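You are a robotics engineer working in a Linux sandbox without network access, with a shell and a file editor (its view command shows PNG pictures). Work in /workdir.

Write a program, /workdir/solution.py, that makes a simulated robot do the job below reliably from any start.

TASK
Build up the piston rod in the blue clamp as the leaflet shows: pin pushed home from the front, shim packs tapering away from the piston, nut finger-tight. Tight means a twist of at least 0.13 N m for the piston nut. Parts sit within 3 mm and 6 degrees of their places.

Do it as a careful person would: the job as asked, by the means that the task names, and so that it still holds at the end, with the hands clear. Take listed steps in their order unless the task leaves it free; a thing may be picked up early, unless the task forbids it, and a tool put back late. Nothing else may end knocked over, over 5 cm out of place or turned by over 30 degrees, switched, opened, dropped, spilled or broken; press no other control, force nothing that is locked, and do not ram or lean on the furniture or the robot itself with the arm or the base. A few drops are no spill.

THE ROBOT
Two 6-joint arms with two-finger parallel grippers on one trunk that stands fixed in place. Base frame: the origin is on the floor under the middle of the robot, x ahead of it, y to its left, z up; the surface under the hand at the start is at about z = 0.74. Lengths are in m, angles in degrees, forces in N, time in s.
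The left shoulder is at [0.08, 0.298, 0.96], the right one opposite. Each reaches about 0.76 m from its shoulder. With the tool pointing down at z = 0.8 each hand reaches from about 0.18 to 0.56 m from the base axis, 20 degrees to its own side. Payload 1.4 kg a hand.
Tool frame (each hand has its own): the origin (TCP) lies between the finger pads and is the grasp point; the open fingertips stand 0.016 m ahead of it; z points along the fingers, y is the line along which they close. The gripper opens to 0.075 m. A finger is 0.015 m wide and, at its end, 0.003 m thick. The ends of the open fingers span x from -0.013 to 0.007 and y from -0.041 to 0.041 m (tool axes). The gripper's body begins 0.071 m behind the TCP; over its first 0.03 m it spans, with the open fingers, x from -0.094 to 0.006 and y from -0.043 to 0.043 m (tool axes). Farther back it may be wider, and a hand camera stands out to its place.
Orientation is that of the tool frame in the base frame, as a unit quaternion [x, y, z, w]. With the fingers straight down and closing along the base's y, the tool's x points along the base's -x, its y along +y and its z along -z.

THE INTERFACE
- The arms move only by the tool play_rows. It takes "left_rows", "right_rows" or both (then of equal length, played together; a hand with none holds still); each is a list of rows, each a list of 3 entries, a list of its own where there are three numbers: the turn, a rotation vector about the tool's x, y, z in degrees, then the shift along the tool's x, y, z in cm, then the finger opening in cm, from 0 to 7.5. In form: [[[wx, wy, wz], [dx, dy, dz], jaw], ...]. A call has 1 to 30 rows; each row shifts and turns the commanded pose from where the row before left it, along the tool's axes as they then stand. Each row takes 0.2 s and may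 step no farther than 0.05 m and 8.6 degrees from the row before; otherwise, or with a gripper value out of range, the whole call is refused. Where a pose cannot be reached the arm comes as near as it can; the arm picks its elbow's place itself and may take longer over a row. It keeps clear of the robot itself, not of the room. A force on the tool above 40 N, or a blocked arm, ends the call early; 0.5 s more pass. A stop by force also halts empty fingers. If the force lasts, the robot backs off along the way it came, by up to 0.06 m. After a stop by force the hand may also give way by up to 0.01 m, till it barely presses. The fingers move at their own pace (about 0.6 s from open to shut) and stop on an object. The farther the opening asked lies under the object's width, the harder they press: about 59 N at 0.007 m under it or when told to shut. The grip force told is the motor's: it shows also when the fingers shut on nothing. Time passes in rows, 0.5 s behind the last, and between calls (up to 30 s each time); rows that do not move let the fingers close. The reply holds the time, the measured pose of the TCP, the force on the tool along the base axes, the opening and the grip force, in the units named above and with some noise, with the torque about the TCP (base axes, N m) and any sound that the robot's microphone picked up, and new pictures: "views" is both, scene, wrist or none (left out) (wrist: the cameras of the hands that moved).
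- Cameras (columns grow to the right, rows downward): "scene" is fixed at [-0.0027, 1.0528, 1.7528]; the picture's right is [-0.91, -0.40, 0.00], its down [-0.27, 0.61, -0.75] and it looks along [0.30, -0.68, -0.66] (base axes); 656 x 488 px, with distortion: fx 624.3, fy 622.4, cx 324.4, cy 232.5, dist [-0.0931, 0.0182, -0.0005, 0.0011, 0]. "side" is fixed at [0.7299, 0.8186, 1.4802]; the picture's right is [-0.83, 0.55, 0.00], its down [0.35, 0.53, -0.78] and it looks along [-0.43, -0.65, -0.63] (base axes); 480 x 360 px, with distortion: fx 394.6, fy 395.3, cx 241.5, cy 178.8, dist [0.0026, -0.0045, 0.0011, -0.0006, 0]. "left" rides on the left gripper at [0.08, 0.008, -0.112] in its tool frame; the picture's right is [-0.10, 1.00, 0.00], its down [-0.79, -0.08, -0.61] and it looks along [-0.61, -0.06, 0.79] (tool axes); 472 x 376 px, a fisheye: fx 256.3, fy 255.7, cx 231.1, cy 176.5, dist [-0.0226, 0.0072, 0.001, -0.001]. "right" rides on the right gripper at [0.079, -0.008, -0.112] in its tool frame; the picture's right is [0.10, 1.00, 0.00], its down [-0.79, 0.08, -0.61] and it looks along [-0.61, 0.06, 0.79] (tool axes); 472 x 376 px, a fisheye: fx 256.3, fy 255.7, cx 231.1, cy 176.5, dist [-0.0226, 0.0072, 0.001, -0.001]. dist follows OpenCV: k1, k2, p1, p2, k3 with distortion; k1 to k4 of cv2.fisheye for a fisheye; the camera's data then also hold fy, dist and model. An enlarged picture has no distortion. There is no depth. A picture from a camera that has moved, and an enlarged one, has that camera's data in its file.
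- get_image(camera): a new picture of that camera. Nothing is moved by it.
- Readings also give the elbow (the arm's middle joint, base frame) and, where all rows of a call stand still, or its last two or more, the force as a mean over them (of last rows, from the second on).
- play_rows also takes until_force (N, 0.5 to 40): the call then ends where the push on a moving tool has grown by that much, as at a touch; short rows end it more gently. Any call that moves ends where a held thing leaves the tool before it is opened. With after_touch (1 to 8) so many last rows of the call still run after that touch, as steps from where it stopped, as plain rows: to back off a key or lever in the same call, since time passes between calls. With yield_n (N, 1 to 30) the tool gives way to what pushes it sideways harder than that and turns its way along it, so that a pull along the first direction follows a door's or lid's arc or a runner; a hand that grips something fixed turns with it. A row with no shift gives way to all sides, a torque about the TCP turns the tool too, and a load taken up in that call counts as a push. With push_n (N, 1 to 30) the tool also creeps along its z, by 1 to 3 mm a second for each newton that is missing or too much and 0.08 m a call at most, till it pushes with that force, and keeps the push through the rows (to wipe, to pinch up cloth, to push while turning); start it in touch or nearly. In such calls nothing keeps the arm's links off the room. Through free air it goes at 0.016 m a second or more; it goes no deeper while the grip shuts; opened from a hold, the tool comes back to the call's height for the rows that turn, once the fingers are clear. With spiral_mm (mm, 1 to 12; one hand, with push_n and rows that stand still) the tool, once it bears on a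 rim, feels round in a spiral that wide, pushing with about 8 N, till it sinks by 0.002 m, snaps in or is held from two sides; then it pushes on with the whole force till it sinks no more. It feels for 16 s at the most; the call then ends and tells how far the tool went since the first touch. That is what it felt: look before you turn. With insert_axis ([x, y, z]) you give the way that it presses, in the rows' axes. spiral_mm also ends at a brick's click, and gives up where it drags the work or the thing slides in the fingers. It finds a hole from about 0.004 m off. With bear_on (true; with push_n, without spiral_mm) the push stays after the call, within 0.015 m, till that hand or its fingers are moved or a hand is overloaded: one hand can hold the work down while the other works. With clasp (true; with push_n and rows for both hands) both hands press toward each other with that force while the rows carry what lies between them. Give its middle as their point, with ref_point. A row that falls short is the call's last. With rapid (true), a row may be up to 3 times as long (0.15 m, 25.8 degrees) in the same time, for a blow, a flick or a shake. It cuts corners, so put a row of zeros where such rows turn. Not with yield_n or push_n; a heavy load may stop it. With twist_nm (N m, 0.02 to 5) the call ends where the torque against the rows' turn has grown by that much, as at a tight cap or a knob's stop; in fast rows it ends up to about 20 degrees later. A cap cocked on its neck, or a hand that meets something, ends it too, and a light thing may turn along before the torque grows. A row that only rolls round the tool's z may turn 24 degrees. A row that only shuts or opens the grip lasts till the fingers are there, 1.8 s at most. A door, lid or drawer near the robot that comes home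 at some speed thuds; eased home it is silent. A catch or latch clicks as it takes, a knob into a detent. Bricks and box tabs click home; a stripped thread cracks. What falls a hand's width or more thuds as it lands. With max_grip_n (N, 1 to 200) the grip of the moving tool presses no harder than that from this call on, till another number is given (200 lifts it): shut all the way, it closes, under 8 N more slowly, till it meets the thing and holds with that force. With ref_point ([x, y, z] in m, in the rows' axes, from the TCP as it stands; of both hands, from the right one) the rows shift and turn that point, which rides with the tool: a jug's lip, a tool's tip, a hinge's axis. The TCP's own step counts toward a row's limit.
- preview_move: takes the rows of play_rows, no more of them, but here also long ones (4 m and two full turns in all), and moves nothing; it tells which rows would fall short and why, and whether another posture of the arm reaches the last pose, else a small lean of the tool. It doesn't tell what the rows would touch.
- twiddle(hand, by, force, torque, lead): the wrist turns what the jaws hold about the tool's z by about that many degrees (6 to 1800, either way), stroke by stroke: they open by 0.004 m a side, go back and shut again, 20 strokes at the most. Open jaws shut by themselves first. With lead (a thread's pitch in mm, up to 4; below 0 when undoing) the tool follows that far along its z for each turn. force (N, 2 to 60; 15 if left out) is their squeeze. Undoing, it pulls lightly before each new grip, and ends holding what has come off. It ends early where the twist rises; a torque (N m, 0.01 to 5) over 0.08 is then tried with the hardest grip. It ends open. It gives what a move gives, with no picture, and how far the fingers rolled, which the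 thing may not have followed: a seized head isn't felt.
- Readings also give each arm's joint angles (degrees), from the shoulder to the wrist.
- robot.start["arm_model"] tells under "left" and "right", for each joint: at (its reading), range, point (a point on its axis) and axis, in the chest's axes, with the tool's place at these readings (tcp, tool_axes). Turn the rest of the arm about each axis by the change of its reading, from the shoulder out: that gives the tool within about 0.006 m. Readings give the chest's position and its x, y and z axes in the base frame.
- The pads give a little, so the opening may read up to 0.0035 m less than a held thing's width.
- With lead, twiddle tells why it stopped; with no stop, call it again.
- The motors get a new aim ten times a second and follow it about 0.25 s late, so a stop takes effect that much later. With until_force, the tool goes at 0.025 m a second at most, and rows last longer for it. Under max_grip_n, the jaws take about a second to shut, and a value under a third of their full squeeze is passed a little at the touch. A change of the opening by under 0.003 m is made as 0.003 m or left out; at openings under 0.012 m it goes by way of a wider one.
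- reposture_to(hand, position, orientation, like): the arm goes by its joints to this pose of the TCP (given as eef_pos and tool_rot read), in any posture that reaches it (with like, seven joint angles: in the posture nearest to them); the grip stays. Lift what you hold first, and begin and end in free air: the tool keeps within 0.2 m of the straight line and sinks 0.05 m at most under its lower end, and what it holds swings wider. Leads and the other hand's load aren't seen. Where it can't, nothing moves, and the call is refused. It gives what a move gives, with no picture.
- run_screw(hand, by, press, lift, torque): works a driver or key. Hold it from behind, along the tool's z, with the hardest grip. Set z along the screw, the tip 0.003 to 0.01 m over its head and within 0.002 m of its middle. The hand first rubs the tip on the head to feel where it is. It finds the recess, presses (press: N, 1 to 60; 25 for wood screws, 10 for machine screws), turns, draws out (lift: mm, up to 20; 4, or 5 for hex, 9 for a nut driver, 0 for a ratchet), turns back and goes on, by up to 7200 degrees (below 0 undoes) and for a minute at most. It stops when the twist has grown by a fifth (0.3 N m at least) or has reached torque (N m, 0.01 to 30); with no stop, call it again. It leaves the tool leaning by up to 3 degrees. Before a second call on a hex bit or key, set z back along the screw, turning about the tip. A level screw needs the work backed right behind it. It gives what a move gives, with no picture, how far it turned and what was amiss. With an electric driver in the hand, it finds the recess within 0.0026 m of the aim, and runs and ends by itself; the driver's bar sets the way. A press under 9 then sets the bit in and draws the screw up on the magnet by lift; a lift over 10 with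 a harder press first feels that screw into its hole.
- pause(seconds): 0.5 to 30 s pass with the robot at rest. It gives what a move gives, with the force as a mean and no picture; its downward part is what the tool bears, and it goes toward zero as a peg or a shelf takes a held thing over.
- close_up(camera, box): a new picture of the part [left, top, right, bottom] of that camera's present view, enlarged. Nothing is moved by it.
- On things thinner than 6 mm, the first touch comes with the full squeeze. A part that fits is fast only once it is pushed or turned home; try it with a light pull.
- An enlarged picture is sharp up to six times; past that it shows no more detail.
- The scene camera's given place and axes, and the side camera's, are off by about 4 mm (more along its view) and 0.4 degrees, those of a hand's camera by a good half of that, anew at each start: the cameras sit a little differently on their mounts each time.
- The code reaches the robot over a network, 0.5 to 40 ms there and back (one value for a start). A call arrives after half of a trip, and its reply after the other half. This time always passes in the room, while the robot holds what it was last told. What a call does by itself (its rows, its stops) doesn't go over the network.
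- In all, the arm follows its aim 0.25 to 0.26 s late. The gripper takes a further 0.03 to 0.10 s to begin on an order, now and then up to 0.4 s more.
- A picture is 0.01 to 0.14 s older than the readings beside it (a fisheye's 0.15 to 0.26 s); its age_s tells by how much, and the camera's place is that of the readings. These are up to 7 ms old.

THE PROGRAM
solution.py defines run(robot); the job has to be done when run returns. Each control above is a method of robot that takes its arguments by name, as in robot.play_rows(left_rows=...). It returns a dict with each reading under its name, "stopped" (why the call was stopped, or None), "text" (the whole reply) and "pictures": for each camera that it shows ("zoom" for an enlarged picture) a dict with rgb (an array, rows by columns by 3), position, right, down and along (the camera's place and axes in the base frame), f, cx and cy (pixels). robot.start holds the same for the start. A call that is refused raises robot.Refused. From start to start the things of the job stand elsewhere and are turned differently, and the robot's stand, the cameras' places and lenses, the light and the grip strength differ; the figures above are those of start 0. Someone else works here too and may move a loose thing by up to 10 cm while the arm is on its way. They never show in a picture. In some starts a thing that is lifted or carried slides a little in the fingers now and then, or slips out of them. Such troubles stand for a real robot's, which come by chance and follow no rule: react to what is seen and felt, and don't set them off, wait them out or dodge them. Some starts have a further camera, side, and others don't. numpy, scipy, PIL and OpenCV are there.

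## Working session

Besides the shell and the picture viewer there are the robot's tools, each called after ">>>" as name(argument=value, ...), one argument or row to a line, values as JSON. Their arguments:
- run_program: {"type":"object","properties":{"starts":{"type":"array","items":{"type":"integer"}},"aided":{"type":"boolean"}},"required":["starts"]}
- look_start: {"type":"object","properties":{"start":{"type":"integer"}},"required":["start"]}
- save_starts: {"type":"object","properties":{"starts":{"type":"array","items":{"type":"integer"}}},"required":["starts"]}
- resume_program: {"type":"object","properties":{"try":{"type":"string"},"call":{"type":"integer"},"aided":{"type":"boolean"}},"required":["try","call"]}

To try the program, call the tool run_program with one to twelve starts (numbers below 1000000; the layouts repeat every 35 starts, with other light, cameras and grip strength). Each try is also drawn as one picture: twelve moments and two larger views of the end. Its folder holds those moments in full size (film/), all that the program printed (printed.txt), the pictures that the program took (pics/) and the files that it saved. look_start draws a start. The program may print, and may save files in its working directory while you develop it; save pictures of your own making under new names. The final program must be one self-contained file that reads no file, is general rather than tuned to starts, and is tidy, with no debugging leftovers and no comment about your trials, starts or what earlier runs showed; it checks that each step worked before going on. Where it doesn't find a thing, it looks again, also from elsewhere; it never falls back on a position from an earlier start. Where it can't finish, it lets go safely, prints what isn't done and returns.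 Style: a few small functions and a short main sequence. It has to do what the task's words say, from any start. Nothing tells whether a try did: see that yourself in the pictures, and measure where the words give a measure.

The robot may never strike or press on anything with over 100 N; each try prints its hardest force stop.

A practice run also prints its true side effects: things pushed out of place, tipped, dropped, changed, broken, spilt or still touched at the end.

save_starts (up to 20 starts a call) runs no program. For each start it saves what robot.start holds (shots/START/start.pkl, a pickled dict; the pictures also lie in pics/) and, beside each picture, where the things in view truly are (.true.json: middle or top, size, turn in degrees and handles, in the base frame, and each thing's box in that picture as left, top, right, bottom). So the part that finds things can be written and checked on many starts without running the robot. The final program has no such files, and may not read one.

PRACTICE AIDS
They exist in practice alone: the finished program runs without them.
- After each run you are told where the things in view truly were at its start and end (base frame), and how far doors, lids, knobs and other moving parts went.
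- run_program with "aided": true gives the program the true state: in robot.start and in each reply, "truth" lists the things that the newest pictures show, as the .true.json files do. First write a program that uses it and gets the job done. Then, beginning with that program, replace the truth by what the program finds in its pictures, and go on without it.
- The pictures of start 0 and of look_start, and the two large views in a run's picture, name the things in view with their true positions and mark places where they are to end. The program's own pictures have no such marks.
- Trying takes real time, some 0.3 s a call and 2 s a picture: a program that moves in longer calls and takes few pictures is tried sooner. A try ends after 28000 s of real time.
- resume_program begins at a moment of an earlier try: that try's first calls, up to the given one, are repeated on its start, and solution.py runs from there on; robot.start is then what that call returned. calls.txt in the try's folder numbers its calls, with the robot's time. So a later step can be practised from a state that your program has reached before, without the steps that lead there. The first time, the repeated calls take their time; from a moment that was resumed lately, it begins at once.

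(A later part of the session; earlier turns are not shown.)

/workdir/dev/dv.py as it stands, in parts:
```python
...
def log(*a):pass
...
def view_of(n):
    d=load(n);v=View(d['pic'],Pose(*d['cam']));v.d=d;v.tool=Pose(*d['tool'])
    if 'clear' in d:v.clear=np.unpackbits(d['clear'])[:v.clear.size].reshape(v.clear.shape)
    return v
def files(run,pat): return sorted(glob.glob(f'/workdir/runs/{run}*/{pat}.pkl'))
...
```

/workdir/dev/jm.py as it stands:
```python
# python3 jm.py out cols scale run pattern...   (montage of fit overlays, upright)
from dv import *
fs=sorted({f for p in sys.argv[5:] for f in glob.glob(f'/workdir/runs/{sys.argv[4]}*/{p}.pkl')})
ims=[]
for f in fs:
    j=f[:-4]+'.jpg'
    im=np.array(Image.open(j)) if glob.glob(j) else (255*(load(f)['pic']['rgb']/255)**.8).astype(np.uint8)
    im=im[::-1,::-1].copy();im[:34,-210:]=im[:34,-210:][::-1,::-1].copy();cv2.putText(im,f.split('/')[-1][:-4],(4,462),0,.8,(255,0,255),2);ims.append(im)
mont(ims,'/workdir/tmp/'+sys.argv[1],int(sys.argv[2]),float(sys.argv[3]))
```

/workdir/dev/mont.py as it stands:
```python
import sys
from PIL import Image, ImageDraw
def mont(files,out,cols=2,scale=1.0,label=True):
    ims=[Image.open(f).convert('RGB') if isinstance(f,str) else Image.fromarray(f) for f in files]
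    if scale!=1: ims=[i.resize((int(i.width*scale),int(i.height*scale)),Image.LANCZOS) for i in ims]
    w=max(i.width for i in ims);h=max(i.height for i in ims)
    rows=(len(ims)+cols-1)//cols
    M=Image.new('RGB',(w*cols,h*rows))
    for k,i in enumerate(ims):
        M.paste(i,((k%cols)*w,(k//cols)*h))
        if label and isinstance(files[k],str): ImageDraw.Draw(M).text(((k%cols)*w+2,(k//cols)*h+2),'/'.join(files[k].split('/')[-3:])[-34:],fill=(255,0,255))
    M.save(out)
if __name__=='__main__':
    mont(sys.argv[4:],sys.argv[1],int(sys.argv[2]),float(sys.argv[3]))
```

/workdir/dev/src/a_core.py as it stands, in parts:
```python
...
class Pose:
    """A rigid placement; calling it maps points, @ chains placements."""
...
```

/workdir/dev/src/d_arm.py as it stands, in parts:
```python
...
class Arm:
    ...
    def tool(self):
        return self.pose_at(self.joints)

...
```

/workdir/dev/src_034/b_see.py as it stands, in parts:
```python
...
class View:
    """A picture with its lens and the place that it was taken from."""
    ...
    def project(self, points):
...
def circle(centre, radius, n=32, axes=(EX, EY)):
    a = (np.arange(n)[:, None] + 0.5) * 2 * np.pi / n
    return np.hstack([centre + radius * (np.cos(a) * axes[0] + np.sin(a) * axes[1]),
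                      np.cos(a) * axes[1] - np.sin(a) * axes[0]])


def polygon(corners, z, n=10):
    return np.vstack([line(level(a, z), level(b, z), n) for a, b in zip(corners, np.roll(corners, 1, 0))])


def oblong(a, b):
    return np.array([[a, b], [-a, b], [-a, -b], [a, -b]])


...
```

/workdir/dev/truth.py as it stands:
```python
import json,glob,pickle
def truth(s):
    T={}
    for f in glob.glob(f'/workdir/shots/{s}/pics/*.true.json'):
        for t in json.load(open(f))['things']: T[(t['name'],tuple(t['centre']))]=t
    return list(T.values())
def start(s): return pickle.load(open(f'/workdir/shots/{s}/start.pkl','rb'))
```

```bash
cd /workdir; cat tmp/feas1.txt | cut -c1-200; for s in 11 12 13 15 17 18 19 20 23 24; do echo "--- $s"; grep -E "TROUBLE|FAILED|survey|END|  !" runs/035_start$s/log.txt | cut -c1-210 | awk '!seen[substr($0,1,28)]++' | head -14; done
```

```text
0 [0.472 0.073] l57 l38 l r l l r r l l r l r l l l r r | left 120 45 t 9
1 [ 0.433 -0.062] r57 l22 l l r l l l l r r r r l r l r r | left 120 45 t 9
2 [0.526 0.133] l57 l38 l l end cover:NONE(0.69,-0.03) l50 l l l l r53 l l50 l l l r53 l | left 120 45 t 11
3 [0.478 0.046] l57 l38 r l l r l r l r r r r l l r r l | left 120 45 t 10
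4 [ 0.439 -0.032] r57 l22 r r l r l r r r r r r r r l r r | left 120 45 t 10
5 [ 0.43 -0.02] l57 l22 r r l50 r l r r50 l r r r r r l r r | left 120 45 t 14
6 [0.388 0.031] l57 l22 r l r l l l r spring collar:NONE(0.20,0.30) r r l r l l r r | left 120 45 t 18
7 [0.436 0.082] l57 l22 r l l l l l r l l r l l r l r l | left 120 45 t 15
8 [ 0.484 -0.032] l57 l38 r r r r r40 r r50 l r r r l r l r r | right 120 45 t 11
9 [0.433 0.022] l57 l22 r r r50 l l r l r r r r r r l r l | left 120 45 t 14
10 [0.565 0.028] l57 l38 r l l l l r l l r r r l r l r r | left 60 45 t 8
11 [ 0.46  -0.026] l57 l38 r l l l r r l r r r r l r l r l | left 120 45 t 9
12 [ 0.43  -0.017] l57 l22 r l r r r r r r r r r r r r r r | left 120 45 t 7
13 [0.433 0.079] l57 l22 r l40 r53 seal head:NONE(0.21,0.40) r l r r r r l r r l r r | left 120 45 t 9
14 [0.52  0.043] l57 l38 l l l l l l spring:NONE(0.75,0.21) l r r l l l l r r | left 120 50 t 11
15 [0.379 0.082] l57 l19 l r r l r l r l l r l r50 l l l l | left 120 45 t 51
16 [0.523 0.088] l57 l38 r bump rubber:NONE(0.67,0.07) l l l l l spring collar:NONE(0.79,0.35) r r r l r l r r | left 120 45 t 44
17 [0.478 0.133] l57 l38 l l l l l l l l l l l r l l r l | left 120 45 t 62
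18 [0.427 0.028] l57 l19 r r l l l l l r l r l r l l r r | left 120 45 t 58
19 [0.376 0.127] l57 l19 l r l l r l r l l l l l l l l l | left 120 45 t 38
20 [0.373 0.079] l57 l19 l r50 r l l l l l l r l l l l r r | left 120 45 t 13
21 [ 0.535 -0.02 ] l57 l38 r l l l l r l l r r r l r l r r | right 120 60 t 7
22 [ 0.427 -0.086] r57 l22 r l l l l l r r r r r r r l r r | right 120 45 t 10
23 [0.427 0.016] l57 l19 l r l l l l l r40 r r l r r l r r | left 120 45 t 9
24 [ 0.487 -0.035] l57 l38 r l l l l r l r r r r l r r r r | right 120 45 t 8
25 [0.487 0.124] l57 l38 r l l l l r l l l l l l l l r r | left 120 45 t 11
26 [0.472 0.067] l57 l38 l l l l r l r l r l r l l l r r | left 120 45 t 10
27 [0.484 0.028] l57 l38 r l l r r l l r r r l r r l r l | left 120 45 t 8
28 [0.487 0.025] l57 l38 l l r r l l r l r r r l l r r l | left 120 45 t 9
29 [0.523 0.148] l57 l38 l l l l l l l l l l l l l l l50 l | left 120 45 t 11
30 [0.529 0.13 ] l57 l38 l l l l l l l l r53 l50 l50 l l l r53 l | left 120 45 t 10
31 [ 0.427 -0.02 ] l57 l19 r r r40 l r l l r r r r r r l r l | left 120 45 t 9
32 [0.421 0.025] l57 l19 l l r l r l r l r l l r l l r l | left 120 45 t 12
33 [ 0.475 -0.014] l57 l38 r l l l l r spring:NONE(0.62,-0.11) l r r r l r r r r | left 120 45 t 8
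34 [0.484 0.133] l57 l38 r l l l l l l l l r r l l l r l | left 120 45 t 13
--- 11
survey #102 t=113 real=325 cpu=53 missing [] {'pin': [0.591, 0.112, 0.77], 'bump washer': [0.541, -0.216, 0.758], 'bump rubber': [0.48, 0.473, 0.736], 'end cover': [0.379, -0.072, 0.738], 'seal head': [0.406, 0
TROUBLE it is no longer where it was #399 t=430 real=739 cpu=68
survey #447 t=474 real=803 cpu=89 missing [] {'seal head': [0.352, 0.083, 0.738]}
  !#849 play_rows {} STOP stopped in row 4 (left hand): the held thing left the tool; the commanded pose is now the measured one []
TROUBLE it slipped out of the fingers #849 t=883 real=1676 cpu=110
survey #901 t=933 real=1739 cpu=119 missing [] {'piston': [0.327, 0.133, 0.74]}
  !#1196 play_rows {'rapid': True, 'twist_nm': 0.12} STOP stopped in row 3 (right hand): the torque grew by the amount asked; the commanded pose is now the measured one []
END #1218 t=1327 real=3208 cpu=135
--- 12
survey #102 t=111 real=353 cpu=52 missing [] {'pin': [0.458, 0.221, 0.773], 'bump washer': [0.517, -0.219, 0.758], 'bump rubber': [0.374, 0.111, 0.738], 'end cover': [0.312, -0.069, 0.738], 'seal head': [0.262,
  !#335 play_rows {} STOP stopped in row 5 (right hand): the held thing left the tool; the commanded pose is now the measured one []
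TROUBLE it slipped out of the fingers #335 t=367 real=667 cpu=64
survey #386 t=414 real=748 cpu=87 missing [] {'end cover': [0.332, -0.036, 0.738]}
TROUBLE it lies out of reach #760 t=788 real=1481 cpu=108
survey #808 t=834 real=1540 cpu=118 missing [] {}
survey #855 t=885 real=1611 cpu=130 missing [] {}
survey #902 t=938 real=1674 cpu=142 missing [] {}
FAILED large blue shims: it lies out of reach #902 t=938 real=1675 cpu=143
END #1145 t=1201 real=2178 cpu=160
--- 13
survey #102 t=112 real=354 cpu=53 missing [] {'pin': [0.474, 0.257, 0.771], 'bump washer': [0.563, -0.143, 0.759], 'bump rubber': [0.29, 0.549, 0.739], 'end cover': [0.593, 0.036, 0.738], 'seal head': [0.205, 0
TROUBLE it lies out of reach #319 t=351 real=651 cpu=65
survey #367 t=397 real=730 cpu=86 missing [] {}
survey #414 t=460 real=811 cpu=109 missing [] {}
survey #530 t=596 real=1007 cpu=134 missing [] {}
survey #577 t=659 real=1098 cpu=156 missing [] {}
survey #624 t=722 real=1181 cpu=180 missing [] {}
FAILED seal head: it lies out of reach #624 t=722 real=1182 cpu=180
END #1209 t=1320 real=2384 cpu=210
--- 15
survey #102 t=113 real=364 cpu=55 missing [] {'pin': [0.403, 0.301, 0.771], 'bump washer': [0.33, -0.117, 0.759], 'bump rubber': [0.248, 0.115, 0.739], 'end cover': [0.476, 0.046, 0.737], 'seal head': [0.253, 0
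TROUBLE it lies out of reach #766 t=777 real=1447 cpu=94
survey #814 t=822 real=1511 cpu=104 missing [] {}
survey #861 t=872 real=1575 cpu=115 missing [] {}
survey #908 t=922 real=1640 cpu=125 missing [] {}
FAILED piston: it lies out of reach #908 t=922 real=1641 cpu=126
  !#944 play_rows {} STOP None ["left hand out of reach, approached as far as the arm can: row 13 (row 13: the arm would meet the robot's body; short by 0.006 m and 1.0 degrees)"]
END #1097 t=1132 real=2177 cpu=141
--- 17
survey #102 t=109 real=326 cpu=52 missing [] {'pin': [0.593, 0.354, 0.77], 'bump washer': [0.544, -0.062, 0.76], 'bump rubber': [0.398, 0.189, 0.74], 'end cover': [0.442, 0.264, 0.736], 'seal head': [0.293, 0.5
  !#139 play_rows {} STOP stopped in row 4 (left hand): the arm was blocked; the commanded pose is now the measured one []
  !#145 play_rows {} STOP stopped in row 4 (left hand): the arm was blocked; the commanded pose is now the measured one []
survey #331 t=343 real=634 cpu=86 missing ['bump washer'] {}
survey #378 t=415 real=740 cpu=121 missing ['bump washer'] {}
TROUBLE it was not found #378 t=415 real=740 cpu=121
survey #425 t=486 real=826 cpu=148 missing ['bump washer'] {}
survey #472 t=559 real=934 cpu=184 missing ['bump washer'] {}
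TROUBLE it was not found #472 t=559 real=934 cpu=184
survey #519 t=630 real=1033 cpu=211 missing ['bump washer'] {}
survey #566 t=703 real=1149 cpu=248 missing ['bump washer'] {}
TROUBLE it was not found #566 t=703 real=1149 cpu=248
FAILED bump washer: it was not found #566 t=703 real=1149 cpu=248
survey #1041 t=1162 real=1777 cpu=285 missing ['stop plate'] {}
--- 18
survey #102 t=111 real=340 cpu=52 missing [] {'pin': [0.471, 0.268, 0.77], 'bump washer': [0.422, -0.158, 0.759], 'bump rubber': [0.321, 0.151, 0.738], 'end cover': [0.51, 0.133, 0.736], 'seal head': [0.286, 0.
TROUBLE it is no longer where it was #549 t=569 real=1036 cpu=73
survey #597 t=613 real=1112 cpu=90 missing [] {'spring': [0.355, 0.405, 0.74]}
TROUBLE it lies out of reach #738 t=765 real=1420 cpu=102
survey #786 t=811 real=1483 cpu=114 missing [] {}
survey #876 t=910 real=1625 cpu=128 missing [] {}
survey #923 t=962 real=1686 cpu=140 missing [] {}
survey #970 t=1014 real=1750 cpu=151 missing [] {}
FAILED large blue shims: it lies out of reach #970 t=1014 real=1751 cpu=153
END #1259 t=1317 real=2616 cpu=167
--- 19
survey #102 t=118 real=339 cpu=51 missing [] {'pin': [0.492, 0.353, 0.769], 'bump washer': [0.452, -0.097, 0.76], 'bump rubber': [0.291, 0.06, 0.738], 'end cover': [0.311, 0.548, 0.741], 'seal head': [0.373, 0.
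  !#620 play_rows {} STOP stopped in row 12 (left hand): the held thing left the tool; the commanded pose is now the measured one ['heard: thud']
TROUBLE it slipped out of the fingers #620 t=663 real=1173 cpu=80
survey #671 t=711 real=1242 cpu=95 missing ['spring collar'] {}
survey #718 t=771 real=1321 cpu=115 missing [] {'spring collar': [0.112, 0.499, 0.741]}
TROUBLE it is no longer where it was #721 t=796 real=1339 cpu=116
survey #769 t=841 real=1406 cpu=131 missing ['spring collar'] {}
survey #816 t=902 real=1493 cpu=151 missing ['spring collar'] {}
TROUBLE it was not found #816 t=902 real=1493 cpu=151
survey #863 t=961 real=1571 cpu=166 missing ['spring collar'] {}
survey #910 t=1023 real=1649 cpu=186 missing ['spring collar'] {}
TROUBLE it was not found #910 t=1023 real=1649 cpu=186
FAILED spring collar: it was not found #910 t=1023 real=1649 cpu=186
  !#1143 play_rows {} STOP stopped in row 7 (left hand): the held thing left the tool; the commanded pose is now the measured one ['heard: thud']
--- 20
survey #102 t=114 real=330 cpu=52 missing [] {'pin': [0.494, 0.28, 0.77], 'bump washer': [0.474, -0.155, 0.756], 'bump rubber': [0.21, 0.307, 0.739], 'end cover': [0.256, 0.028, 0.739], 'seal head': [0.306, 0.4
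TROUBLE it lies out of reach #214 t=249 real=491 cpu=64
survey #262 t=296 real=564 cpu=89 missing [] {}
  !#313 play_rows {} STOP None ["right hand out of reach, approached as far as the arm can: row 28 (row 28: the arm would meet the robot's body; short by 0.026 m and 0.0 degrees)"]
  !#317 play_rows {} STOP None ["right hand out of reach, approached as far as the arm can: row 2 (row 2: the arm would meet the robot's body; short by 0.006 m and 0.0 degrees)"]
  !#318 play_rows {} STOP None ["right hand out of reach, approached as far as the arm can: row 1 (row 1: the arm would meet the robot's body; short by 0.006 m and 0.0 degrees)"]
  !#319 play_rows {} STOP None ["right hand out of reach, approached as far as the arm can: row 1 (row 1: the arm would meet the robot's body; short by 0.006 m and 0.0 degrees)"]
  !#320 play_rows {} STOP None ["right hand out of reach, approached as far as the arm can: row 1 (row 1: the arm would meet the robot's body; short by 0.006 m and 0.0 degrees)"]
  !#321 play_rows {} STOP None ["right hand out of reach, approached as far as the arm can: row 1 (row 1: the arm would meet the robot's body; short by 0.006 m and 0.0 degrees)"]
  !#322 play_rows {} STOP None ["right hand out of reach, approached as far as the arm can: row 1 (row 1: the arm would meet the robot's body; short by 0.006 m and 0.0 degrees)"]
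  !#323 play_rows {} STOP None ["right hand out of reach, approached as far as the arm can: row 1 (row 1: the arm would meet the robot's body; short by 0.006 m and 0.0 degrees)"]
  !#324 play_rows {} STOP None ["right hand out of reach, approached as far as the arm can: row 1 (row 1: the arm would meet the robot's body; short by 0.006 m and 0.0 degrees)"]
  !#327 play_rows {} STOP None ["right hand out of reach, approached as far as the arm can: row 1 (row 1: the arm would meet the robot's body; short by 0.006 m and 0.0 degrees)"]
  !#328 play_rows {} STOP None ["right hand out of reach, approached as far as the arm can: row 1 (row 1: the arm would meet the robot's body; short by 0.006 m and 0.0 degrees)"]
--- 23
survey #102 t=110 real=336 cpu=51 missing [] {'pin': [0.444, 0.276, 0.769], 'bump washer': [0.461, -0.206, 0.756], 'bump rubber': [0.311, 0.116, 0.739], 'end cover': [0.497, 0.544, 0.734], 'seal head': [0.251, 
TROUBLE it lies out of reach #221 t=253 real=503 cpu=60
survey #269 t=300 real=571 cpu=84 missing [] {}
survey #316 t=365 real=657 cpu=111 missing [] {}
survey #363 t=432 real=749 cpu=138 missing [] {}
FAILED bump washer: it lies out of reach #363 t=432 real=750 cpu=140
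  !#1181 play_rows {} STOP stopped in row 9 (right hand): the held thing left the tool; the commanded pose is now the measured one ['heard: thud']
TROUBLE it slipped out of the fingers #1181 t=1230 real=2247 cpu=175
survey #1233 t=1282 real=2302 cpu=178 missing ['nut'] {}
survey #1280 t=1330 real=2351 cpu=182 missing ['nut'] {}
TROUBLE it was not found #1280 t=1330 real=2351 cpu=182
survey #1327 t=1373 real=2398 cpu=184 missing ['nut'] {}
survey #1374 t=1420 real=2446 cpu=188 missing ['nut'] {}
TROUBLE it was not found #1374 t=1420 real=2446 cpu=188
--- 24
survey #102 t=108 real=342 cpu=53 missing [] {'pin': [0.577, 0.179, 0.772], 'bump washer': [0.565, -0.221, 0.76], 'bump rubber': [0.411, 0.429, 0.738], 'end cover': [0.371, 0.011, 0.739], 'seal head': [0.585, 0
  !#1052 play_rows {'rapid': True, 'twist_nm': 0.12} STOP stopped in row 5 (left hand): the torque grew by the amount asked; the commanded pose is now the measured one []
END #1081 t=1102 real=2704 cpu=99
```

```bash
cd /workdir/runs; for s in 11 12 19 23; do echo "--- $s"; grep -B3 -E "left the tool" 035_start$s/log.txt | cut -c1-150; done; echo ---17; sed -n 4,42p 035_start17/log.txt | cut -c1-150; sed -n '/#13[5-9] /p;/#14[0-6] /p' 035_start17/verbose.txt | cut -c1-170
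```

```text
--- 11
 sight [ 5.5  0.1 -0.7][ 0.3 -0.1  0.9] 0.69 col 0.9
 sight [ 0.4 -0.5 -0.6][ 0.2  0.  -1.2] 0.73 col 0.6
 grip #845 err [ 0.2 -0.5 -0.2] rot [ 0.1  0.4 -0.2] F [-0.3  0.6  0.2] w 0.0392 24.5
  !#849 play_rows {} STOP stopped in row 4 (left hand): the held thing left the tool; the commanded pose is now the measured one []
--- 12
 sight [5.7 0.7 0.1][ 0.1 -0.4 -1.7] 0.89 col 2.3
 sight [-0.8  0.6 -0. ][0.1 0.  1.2] 0.94 col 2.7
 grip #331 err [-0.7 -0.4 -0.9] rot [-0.2  0.3 -0.1] F [-0.9 -0.4  0.4] w 0.0448 21.7
  !#335 play_rows {} STOP stopped in row 5 (right hand): the held thing left the tool; the commanded pose is now the measured one []
--- 19
 sight [1.8 1.4 0.4][ 1.2 -0.2  0.1] 0.95 col 0.9
 sight [-0.  -0.3 -0.3][ 0.2 -0.1  3.1] 0.83 col 2.1
 grip #616 err [-0.8 -0.1 -1. ] rot [0.1 0.1 0. ] F [ 0.8 -0.2 -0.3] w 0.0269 22.0
  !#620 play_rows {} STOP stopped in row 12 (left hand): the held thing left the tool; the commanded pose is now the measured one ['heard: thud']
--
 sight [2.4 0.1 3.8][-0.3 -0.8  2.2] 0.93 col 1.1
 sight [-0.   0.5  0.2][-0.1 -0.4  4.3] 0.94 col 1.9
 grip #1139 err [0.  0.2 0.7] rot [-0.4 -0.2 -0.2] F [-0.3  0.1 -0.5] w 0.0269 20.6
  !#1143 play_rows {} STOP stopped in row 7 (left hand): the held thing left the tool; the commanded pose is now the measured one ['heard: thud']
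--- 23
 sight [6.5 0.6 3.2][ 1.2 -0.1  0.5] 0.97 col 1.0
 sight [ 0.   0.6 -0.4][ 0.1  0.2 -0.1] 0.88 col 1.4
 grip #1176 err [ 0.2 -0.1 -1.4] rot [ 0.1 -0.2  0.3] F [0.3 1.  0.2] w 0.0162 25.6
  !#1181 play_rows {} STOP stopped in row 9 (right hand): the held thing left the tool; the commanded pose is now the measured one ['heard: thud']
---17
cal right True 8 [0.4896 0.1304 0.74  ] [ 0.   0.7 -0.4 -3.1 -1.2 -1.4]
cal worst [2.  1.1 1.7 0.7 0.8 0.6]
survey #102 t=109 real=326 cpu=52 missing [] {'pin': [0.593, 0.354, 0.77], 'bump washer': [0.544, -0.062, 0.76], 'bump rubber': [0.398, 0.189, 0.74], 
== rod 0 #102 t=109 real=326 cpu=52
 plan left lean 57 [ 25.  43.  98. -10. -35.  27.] [-23.  15. 133. -25.   2.  -2.]
 sight [-3.  -0.7  3.3][ 0.9 -0.3  1.2] 0.59 col 0.0
 sight [0.4 0.3 0.1][-0.   0.1  0. ] 0.57 col 0.0
 grip #120 err [0.7 0.8 1.5] rot [0.2 0.1 0.1] F [ 0.  -0.2  0.4] w 0.0134 52.2
 in hand [-1.2  0.2 -0.6][ 0.8  2.3 -2. ] 0.8
 mark [-0.6 -3.3  2.1][-0.1  0.1 -0.6] 0.73
  !#139 play_rows {} STOP stopped in row 4 (left hand): the arm was blocked; the commanded pose is now the measured one []
 in hand [-4.7  1.3  0.2][ 0.3  2.  -4.7] 0.82
 mark [ 1.   2.5 -0.3][ 0.2 -0.2 -0.2] 0.67
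  !#145 play_rows {} STOP stopped in row 4 (left hand): the arm was blocked; the commanded pose is now the measured one []
 hover #172 err [-18.   34.2 -27. ] rot [0.5 0.1 0.6] F [-2.9 11.7 -2.3] w 0.0134 52.2
 slid left 0.0 #172 err [-18.   34.2 -27. ] rot [0.5 0.1 0.6] F [-2.9 11.7 -2.3] w 0.0134 52.2
 mark [-0.8  0.1  0.6][-0.  -0.4  0.2] 0.91
 seat [ 0.   0.1 -1.5][-0.  -0.   2.9] 0.46
STASH rod #178 t=205 real=437 cpu=54
== pin 0 #178 t=205 real=437 cpu=54
 plan left lean 38 [  7.  41. 102.  -1.  -3.   4.] [-34.  18. 135.  -6.  20. -28.]
 sight [-5.1  0.8  1.6][ 0.   0.3 -0.2] 0.87 col 1.1
 sight [-0.9 -0.8 -0.1][-0.1 -0.1 -0.1] 0.68 col 2.8
 grip #191 err [ 0.8 -0.1  1. ] rot [-0.2  0.   0.3] F [ 0.4 -0.5  0.3] w 0.0204 52.2
 narrow [ 0.6 -0.1  0.1][-0.1 -0.  -0.4] 0.72 wide [ 1.  -0.2 -0. ][-0.1 -0.  -0.3] 0.73
 in hand [ 0.6 -0.1  0.1][-0.1 -0.  -0.4] 0.72
 mark [-0.4  2.3 -1.5][0.  0.  0.1] 0.61
 narrow [ 0.4 -0.  -0.1][0. 0. 0.] 0.66 wide [ 0.4 -0.  -0.1][-0.1  0.   0. ] 0.68
 in hand [ 0.4 -0.  -0.1][0. 0. 0.] 0.66
 mark [-0.9 -0.1 -0.3][-0.2  0.2  0.1] 0.6
 hover #207 err [-1.5 -0.1  0.5] rot [ 0.  -0.2 -0. ] F [-1.2 -0.2  0.1] w 0.0204 52.0
 slid left -0.7 #222 err [49.7  0.9 -0.4] rot [ 0.   0.5 -0.2] F [-1.3  0.4 -0.2] w 0.0204 52.0
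 mark [ 1.7 -0.8  0.9][-0.2 -0.7  0.1] 0.73
 seat [-0.2  1.   0.6][-0.  -0.2 -0.4] 0.88
pin gap 0.2 #229 t=251 real=494 cpu=58
STASH pin #229 t=251 real=494 cpu=58
== bump washer 0 #229 t=251 real=494 cpu=58
 plan left lean 45 [-37.  56.  79.  -1.   0.   0.] [-22.   9. 102.  24.  -0.  -0.]
 sight [1.4 5.  2.7][ 0.  -0.4  0.8] 0.87 col 0.3
#137 l rod_mark cmd [  4.4 -31.7  13.8] went [ 0.9 -3.2 -0.7] lead [0. 0. 0.] F [ 0.8  8.6 -1.3] w 0.0134 52.1 T [ 0.52  0.06 -0.13]
#138 l rod_mark cmd [  3.5 -28.5  14.5] went [ 0.7 -1.1  0.6] lead [  2.8 -27.4  13.9] F [-2.6 13.3  0.1] w 0.0136 51.9 T [0.98 0.19 0.15]
#139 l rod_mark cmd [  2.8 -27.4  13.9] went [-13.5  13.6 -17.1] lead [0. 0. 0.] F [ 0.4  0.6 -1.5] w 0.0134 52.3 T [0.01 0.02 0.02]
#144 l rod_mark cmd [ 17.2 -34.2  25.6] went [ 5.2 -3.3  3.2] lead [ 10.8 -24.5  20.5] F [-2.   6.3 -2.1] w 0.0134 51.8 T [ 0.28  0.1  -0.04]
#145 l rod_mark cmd [ 12.  -30.9  22.4] went [-10.8  10.8 -18.6] lead [0. 0. 0.] F [-0.2 -0.2 -2.4] w 0.0134 51.9 T [0.04 0.07 0.03]
#146 l rod_mark cmd [ 1.1 -2.   1.9] went [ 2.5 -2.1 -2.2] lead [-1.4  0.1  4.1] F [-0.2  1.  -2.7] w 0.0134 52.0 T [0.09 0.06 0.  ]
```

```bash
cd /workdir/dev; python3 jm.py a.jpg 5 0.5 035_start17 '01[0-6]*_rod*'; ls ../runs/035_start17/film | head -20
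```

```text
00_0s.png
01_36s.png
02_85s.png
03_151s.png
04_209s.png
05_321s.png
06_473s.png
07_775s.png
08_907s.png
09_1059s.png
10_1308s.png
11_1463s.png
```

View /workdir/tmp/a.jpg

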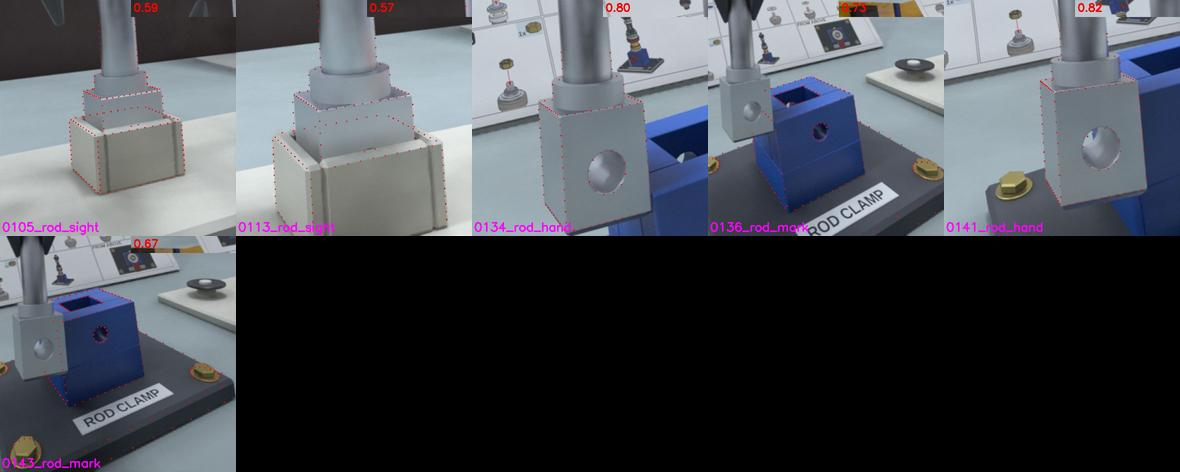

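```bash
cd /workdir/runs; sed -n '/#12[0-9] /p;/#13[0-6] /p' 035_start17/verbose.txt | cut -c1-170; cd ../dev; python3 - <<'E'
from dv import *
for f in files('035_start17','01[1-4]*rod*'):
    v=view_of(f);print(f[-18:],v.tool.p,v.d['held'] and (v.tool@Pose(*v.d['held'])).p)
import glob
# lead statistics at end of travels
E
grep -c . ../runs/035_start17/calls.txt; sed -n '127,133p' ../runs/035_start17/calls.txt | cut -c1-300
```

```text
#120 l rod_sight cmd [0. 0. 0.] went [0.3 0.6 1. ] lead [0.7 0.2 2. ] F [ 0.  -0.2  0.4] w 0.0134 52.2 T [ 0.04 -0.08  0.  ]
#121 l rod_sight cmd [-0. -0.  5.] went [0.  0.4 0.5] lead [ 0.7 -0.2  6.5] F [ 3.1  0.5 -1.3] w 0.0134 51.9 T [ 0.06 -0.1   0.09]
#122 l rod_sight cmd [-0.  -0.4  5. ] went [-2.1 -0.8 -0.1] lead [ 2.8  0.2 11.6] F [ 2.2  0.3 -1. ] w 0.0134 51.9 T [ 0.02 -0.11  0.01]
#123 l rod_sight cmd [2.1 0.4 5. ] went [-1.4 -0.2  0.6] lead [ 6.2  0.8 16. ] F [ 2.1  1.1 -1.2] w 0.0134 52.0 T [ 0.02 -0.05 -0.04]
#124 l rod_sight cmd [3.5 0.6 5. ] went [-0.3  0.1 -0.4] lead [10.   1.3 21.5] F [-0.6 -1.1 -2.6] w 0.0134 51.6 T [ 0.03 -0.02  0.03]
#125 l rod_sight cmd [3.8 0.5 5. ] went [ 0.3 -0.5  2. ] lead [13.5  2.3 24.5] F [-0.4 -0.2 -3. ] w 0.0134 52.4 T [ 0.02  0.02 -0.01]
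#126 l rod_sight cmd [3.5 1.  5. ] went [1.  1.1 2. ] lead [16.   2.2 27.5] F [ 0.5  1.4 -3.3] w 0.0134 51.4 T [0.07 0.08 0.03]
#127 l rod_sight cmd [ 2.5 -0.1  5. ] went [0.3 0.  0. ] lead [18.2  2.1 32.6] F [-2.3 -0.7 -2.7] w 0.0134 52.0 T [0.07 0.05 0.05]
#128 l rod_sight cmd [ 2.2 -0.1  5. ] went [2.9 0.7 6.6] lead [17.4  1.2 31. ] F [ 2.5  1.8 -3.9] w 0.0134 52.2 T [0.05 0.09 0.05]
#129 l rod_sight cmd [-0.7 -0.8  5. ] went [ 1.1 -1.6  5.8] lead [15.6  2.  30.2] F [-0.7 -0.2 -3.2] w 0.0134 52.0 T [0.04 0.03 0.04]
#130 l rod_sight cmd [-1.9  0.8  2.9] went [0.2 0.5 5.7] lead [13.5  2.3 27.4] F [-0.2  0.7 -3.3] w 0.0134 52.0 T [ 0.02  0.01 -0.02]
#131 l rod_sight cmd [ 0.  0. 30.] went [ 2.2  0.  30.9] lead [11.3  2.3 26.5] F [-1.6 -1.  -2.9] w 0.0134 51.7 T [ 0.03  0.   -0.03]
#132 l rod_sight cmd [-124.9 -323.9  -13.5] went [-118.6 -292.7   -5.7] lead [  5.  -28.9  18.7] F [ 2.8  2.1 -2.5] w 0.0134 51.9 T [ 0.24 -0.04 -0.04]
0113_rod_sight.pkl [0.5871 0.4544 0.8245] None
/0134_rod_hand.pkl [0.476  0.1621 0.8736] [0.4797 0.1676 0.7986]
/0136_rod_mark.pkl [0.4759 0.1621 0.8736] [0.4783 0.1679 0.7981]
/0141_rod_hand.pkl [0.4652 0.1649 0.8583] [0.4668 0.1713 0.7828]
/0143_rod_mark.pkl [0.4651 0.1649 0.8583] [0.4619 0.1722 0.7835]
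1276
127 161.1 s play_rows
128 161.8 s play_rows
129 162.6 s play_rows
130 163.3 s play_rows
131 164.7 s play_rows
132 167.4 s play_rows
133 168.4 s pause
```

```bash
cd /workdir/runs; grep -A8 "#1143" 035_start19/log.txt | cut -c1-150; for a in "11 84[6-9]" "12 33[2-5]" "19 6(1[7-9]|20)" "19 114[0-3]" "23 11(7[7-9]|8[01])"; do set -- $a; echo $1; grep -E "^#$2 " 035_start$1/verbose.txt | cut -c1-100;  grep -E "^$2 " 035_start$1/calls.txt | tr '\n' ' '; echo; done; ls 035_start23/film 035_start23 | head -30 | tr '\n' ' '; cd ../dev; python3 - <<'E'
from dv import *
ims=[np.array(Image.open(sorted(glob.glob(f'/workdir/runs/035_start{s}/film/*.png'))[-1]).convert('RGB')) for s in (19,23)]
print(ims[0].shape)
mont(ims,'/workdir/tmp/a.jpg',2,1.0)
E
```

```text
  !#1143 play_rows {} STOP stopped in row 7 (left hand): the held thing left the tool; the commanded pose is now the measured one ['heard: thud']
TROUBLE it slipped out of the fingers #1143 t=1263 real=2083 cpu=200
 seat [-3.1 -1.3 -1.1][-2.  -2.3 -0.1] 0.53
STASH mediumsilvershims #1146 t=1266 real=2086 cpu=200
== small silver shims 0 #1146 t=1266 real=2086 cpu=200
 plan left lean 45 [-57.  67.  57.  11.   0.  -0.] [-26.  -9. 120.  24.  -0.   0.]
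 sight [1.3 7.8 6.7][-0.2 -1.2 -3.2] 0.95 col 1.1
 sight [-0.6  1.5 -0.4][ 0.1 -0.7  1.6] 0.93 col 1.7
 grip #1156 err [-0.8  1.  -4.9] rot [ 0.2 -0.2  0. ] F [-0.3  0.5  0.2] w 0.0199 22.2
 in hand [ 0.1 -0.1  0.2][-0.3  0.6  0.2] 0.89
11
#846 l piston_sight cmd [-0.  0.  5.] went [-3.7  1.7  1.8] lead [ 3.9 -2.3  4.4] F [ 0.8 -0.4  0.4]
#847 l piston_sight cmd [ 3.6 -1.7  4.2] went [ 3.6 -1.4  3.6] lead [ 4.  -2.5  5.1] F [ 0.1  0.5 -2
#848 l piston_sight cmd [ 0.  0. 30.] went [-1.2  0.9 29.8] lead [ 5.2 -3.4  5.3] F [ 0.3 -0.6 -3. ]
846 878.1 s play_rows 847 878.8 s play_rows 848 880.1 s play_rows 849 883.1 s play_rows 
12
#332 r endcover_sight cmd [-0. -0.  5.] went [-1.5 -0.7  2.9] lead [1.2 1.4 1.9] F [-0.8  0.5 -0.6] 
#333 r endcover_sight cmd [1.5 0.7 3.1] went [ 0.  -0.8  2.1] lead [2.6 2.9 3. ] F [ 0.3 -0.8 -0.9] 
#334 r endcover_sight cmd [ 0.  0. 30.] went [ 1.5  0.8 30.2] lead [1.1 2.1 2.8] F [ 0.4  0.2 -1.3] 
332 363.6 s play_rows 333 364.4 s play_rows 334 365.7 s play_rows 335 367.8 s play_rows 
19
#617 l springcollar_sight cmd [0. 0. 5.] went [-0.8 -0.3  0.9] lead [ 1.3 -1.3  5. ] F [ 1.3  0.8 -1
#618 l springcollar_sight cmd [0.8 0.3 5. ] went [ 0.6 -0.4  6.9] lead [ 1.5 -0.6  3. ] F [ 0.5  0.4
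#619 l springcollar_sight cmd [ 0.  0. 30.] went [ 0.  -0.9 28.5] lead [1.5 0.3 4.5] F [-0.3  0.2 -0
617 658.0 s play_rows 618 658.8 s play_rows 619 660.1 s play_rows 620 663.8 s play_rows 
19
#1140 l mediumsilvershims_sight cmd [ 0. -0.  5.] went [0.  1.3 1.9] lead [-0.8 -3.7  3.8] F [-1.  -
#1141 l mediumsilvershims_sight cmd [ 0.  -1.3  4.1] went [ 0.  -0.4  3.2] lead [-0.8 -4.6  4.7] F [
#1142 l mediumsilvershims_sight cmd [ 0.  0. 30.] went [ 0.2 -1.2 30.8] lead [-1.  -3.4  3.9] F [ 0.
1140 1259.3 s play_rows 1141 1260.0 s play_rows 1142 1261.3 s play_rows 1143 1263.9 s play_rows 
23
#1177 r nut_sight cmd [-0. -0.  5.] went [-0.3 -0.5  0.4] lead [-2.4 -1.1  0.5] F [-0.3  0.6 -1.2] w
#1178 r nut_sight cmd [0.3 0.5 5. ] went [-1.2 -2.5  1.2] lead [-0.9  1.9  4.3] F [-0.2 -0.1 -0.5] w
#1179 r nut_sight cmd [1.5 3.  4.4] went [1.  3.4 4.5] lead [-0.5  1.4  4.2] F [ 1.5  1.8 -0.7] w 0.
#1180 r nut_sight cmd [ 0.  0. 30.] went [ 1.4 -0.5 29.9] lead [-1.9  1.9  4.3] F [-1.2 -0.8 -1.1] w
1177 1224.8 s play_rows 1178 1225.6 s play_rows 1179 1226.3 s play_rows 1180 1227.6 s play_rows 1181 1230.2 s play_rows 
035_start23: 0004_cal.jpg 0004_cal.pkl 0006_cal.jpg 0006_cal.pkl 0009_cal.jpg 0009_cal.pkl 0012_cal.jpg 0012_cal.pkl 0015_cal.jpg 0015_cal.pkl 0018_cal.jpg 0018_cal.pkl 0021_cal.jpg 0021_cal.pkl 0024_cal.jpg 0024_cal.pkl 0027_cal.jpg 0027_cal.pkl 0031_cal.jpg 0031_cal.pkl 0033_cal.jpg 0033_cal.pkl 0036_cal.jpg 0036_cal.pkl 0039_cal.jpg 0039_cal.pkl 0042_cal.jpg 0042_cal.pkl 0045_cal.jpg (400, 640, 3)
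```

View /workdir/tmp/a.jpg

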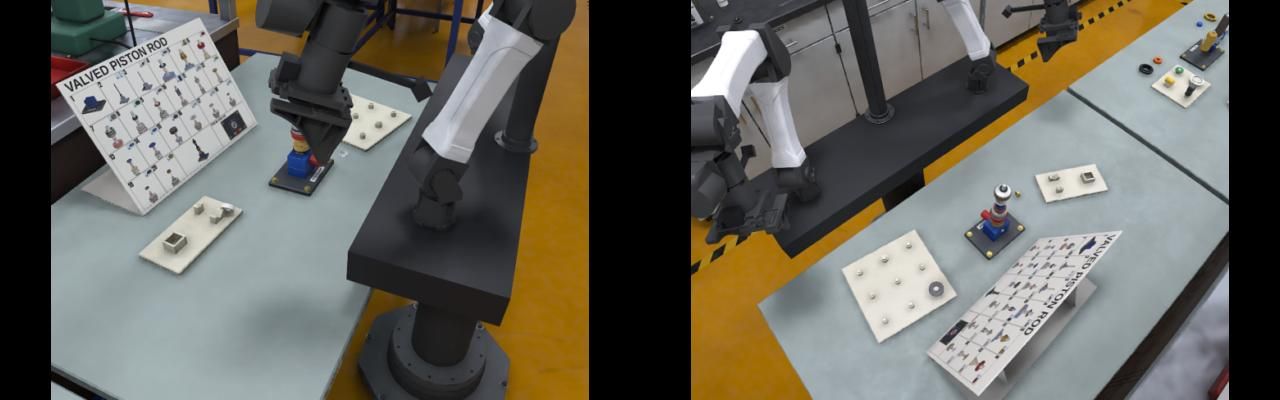

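```bash
cd /workdir
cd dev; cat > st.py <<'E'
import re,glob,sys,numpy as np,collections as C
np.set_printoptions(precision=2,suppress=True,linewidth=200)
D=C.defaultdict(lambda:C.defaultdict(list))
num=lambda s:[float(x) for x in re.findall(r'-?\d+\.?\d*(?:e-?\d+)?',s)]
for f in sum((sorted(glob.glob(f'/workdir/runs/{r}*/log.txt')) for r in sys.argv[1:]),[]):
    if '035_start17' in f:continue
    p=None
    for l in open(f):
        if l.startswith('=='):p=re.match(r'== (.*) \d #',l)[1];D[p]['n'].append(1);t0=num(l.split('t=')[1])[0];hv=None
        elif l.startswith('STASH') and p:D[p]['t'].append(num(l.split('t=')[1])[0]-t0);p=None
        elif p and l.startswith(' seat'):v=num(l);D[p]['seat'].append((v[2],v[6]))
        elif p and l.startswith(' in hand'):D[p]['hand'].append(num(l)[6])
        elif p and l.startswith(' mark'):D[p]['mark'].append(num(l)[6])
        elif p and l.startswith(' sight'):D[p]['sight'].append(num(l)[6])
        elif p and l.startswith(' grip'):D[p]['grip'].append(num(l)[3])
        elif p and l.startswith(' slid'):D[p]['left'].append(num(l)[0])
for p,d in D.items():
    if not d['seat']:continue
    s=np.array(d['seat']);q=lambda k:np.percentile(d[k],[0,50]).round(2)
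    print('%-19s'%p,'n',len(d['n']),'grips',len(d['grip']),'gz',np.percentile(d['grip'],[0,100]).round(),'sight',q('sight'),'hand',q('hand'),'mark',q('mark'),'slides',len(d['left']),'bad',sum(np.array(d['left'])>2.5),'seat',len(s),np.percentile(s[:,0],[0,50,100]).round(1),np.percentile(s[:,1],[0,50]),'t',np.median(d['t']))
E
python3 st.py 035; python3 - <<'E'
from dv import *
from truth import *
ims=[]
for s in (19,23):
    v=View(start(s)['pictures']['scene']);im=v.rgb.copy()
    P=np.vstack([polygon(oblong(.162,.44),.857,40)[:,:3],polygon(oblong(.6,1.)+[.7,0],.74,150)[:,:3]])
    for u in v.project(P):cv2.circle(im,(int(u[0]),int(u[1])),1,(255,0,0),-1)
    ims.append(im)
mont(ims,'/workdir/tmp/a.jpg',2,1.0)
E
```

```text
rod                 n 9 grips 9 gz [-1.  1.] sight [0.55 0.66] hand [0.67 0.76] mark [0.61 0.73] slides 9 bad 0 seat 9 [-0.8  0.   0.4] [0.61 0.84] t 75.0
pin                 n 9 grips 9 gz [-2.  1.] sight [0.68 0.82] hand [0.68 0.9 ] mark [0.53 0.66] slides 10 bad 1 seat 18 [-1.8 -0.2  0.3] [0.66 0.83] t 63.0
bump washer         n 13 grips 8 gz [-2.  2.] sight [0.85 0.95] hand [0.89 0.94] mark [0.77 0.92] slides 16 bad 0 seat 8 [-0.6 -0.2  0.4] [0.82 0.85] t 47.0
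bump rubber         n 9 grips 9 gz [-2.  5.] sight [0.81 0.88] hand [0.66 0.86] mark [0.57 0.86] slides 18 bad 0 seat 9 [-0.6 -0.4  0.5] [0.84 0.86] t 53.0
end cover           n 12 grips 10 gz [-1.  1.] sight [0.89 0.92] hand [0.91 0.95] mark [0.79 0.9 ] slides 18 bad 0 seat 10 [-0.4 -0.2  2.2] [0.18 0.88] t 49.0
seal head           n 13 grips 8 gz [-1.  0.] sight [0.05 0.93] hand [0.91 0.94] mark [0.8  0.91] slides 16 bad 0 seat 8 [-1.  -0.2  0. ] [0.82 0.84] t 49.0
rod seal            n 12 grips 9 gz [-2.  6.] sight [0.81 0.9 ] hand [0.81 0.87] mark [0.69 0.9 ] slides 22 bad 2 seat 9 [-1.2 -0.5  3.8] [0.49 0.59] t 56.0
seal keeper         n 9 grips 9 gz [-2.  2.] sight [0.86 0.94] hand [0.92 0.95] mark [0.77 0.88] slides 18 bad 0 seat 9 [-1.1 -0.4  3.9] [0.85 0.91] t 47.0
spring              n 10 grips 9 gz [-1.  1.] sight [0.   0.81] hand [0.64 0.72] mark [0.73 0.88] slides 18 bad 1 seat 9 [-2.6 -1.6  2.9] [0.62 0.67] t 53.0
spring collar       n 12 grips 9 gz [-1.  0.] sight [0.21 0.89] hand [0.84 0.96] mark [0.59 0.86] slides 16 bad 0 seat 10 [-2.6 -0.4  4.1] [0.22 0.87] t 49.0
stop plate          n 9 grips 9 gz [-1.  3.] sight [0.87 0.95] hand [0.9  0.98] mark [0.74 0.92] slides 9 bad 0 seat 9 [-0.3  0.1  0.2] [0.9  0.92] t 41.0
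small blue shims    n 10 grips 9 gz [-1.  2.] sight [0.83 0.9 ] hand [0.77 0.92] mark [0.83 0.94] slides 9 bad 0 seat 9 [-0.3 -0.2  0.3] [0.74 0.81] t 39.0
large blue shims    n 15 grips 7 gz [-2.  2.] sight [0.91 0.95] hand [0.83 0.93] mark [0.87 0.94] slides 7 bad 0 seat 7 [-0.2 -0.1  0.2] [0.84 0.87] t 43.0
piston              n 13 grips 9 gz [-1.  1.] sight [0.69 0.76] hand [0.83 0.94] mark [0.58 0.92] slides 8 bad 0 seat 9 [-3.4 -0.4  2. ] [0.25 0.82] t 48.0
large silver shims  n 9 grips 9 gz [-4.  2.] sight [0.88 0.92] hand [0.67 0.91] mark [0.83 0.9 ] slides 9 bad 0 seat 9 [-0.6 -0.4 -0.2] [0.83 0.88] t 43.0
medium silver shims n 9 grips 9 gz [-1.  1.] sight [0.87 0.92] hand [0.73 0.88] mark [0.84 0.92] slides 8 bad 0 seat 9 [-1.1 -0.3  0.1] [0.53 0.79] t 40.0
small silver shims  n 9 grips 9 gz [-5.  1.] sight [0.8  0.92] hand [0.81 0.89] mark [0.78 0.94] slides 9 bad 0 seat 10 [-2.7 -0.5  3.8] [0.38 0.78] t 37.0
nut washer          n 9 grips 9 gz [-2.  3.] sight [0.85 0.93] hand [0.83 0.94] mark [0.58 0.91] slides 9 bad 0 seat 9 [-2.9 -0.7  0.1] [0.74 0.86] t 34.0
nut                 n 12 grips 9 gz [-1.  1.] sight [0.78 0.94] hand [0.85 0.92] mark [0.53 0.88] slides 9 bad 1 seat 9 [-0.7  0.1  1.1] [0.32 0.88] t 40.0
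```

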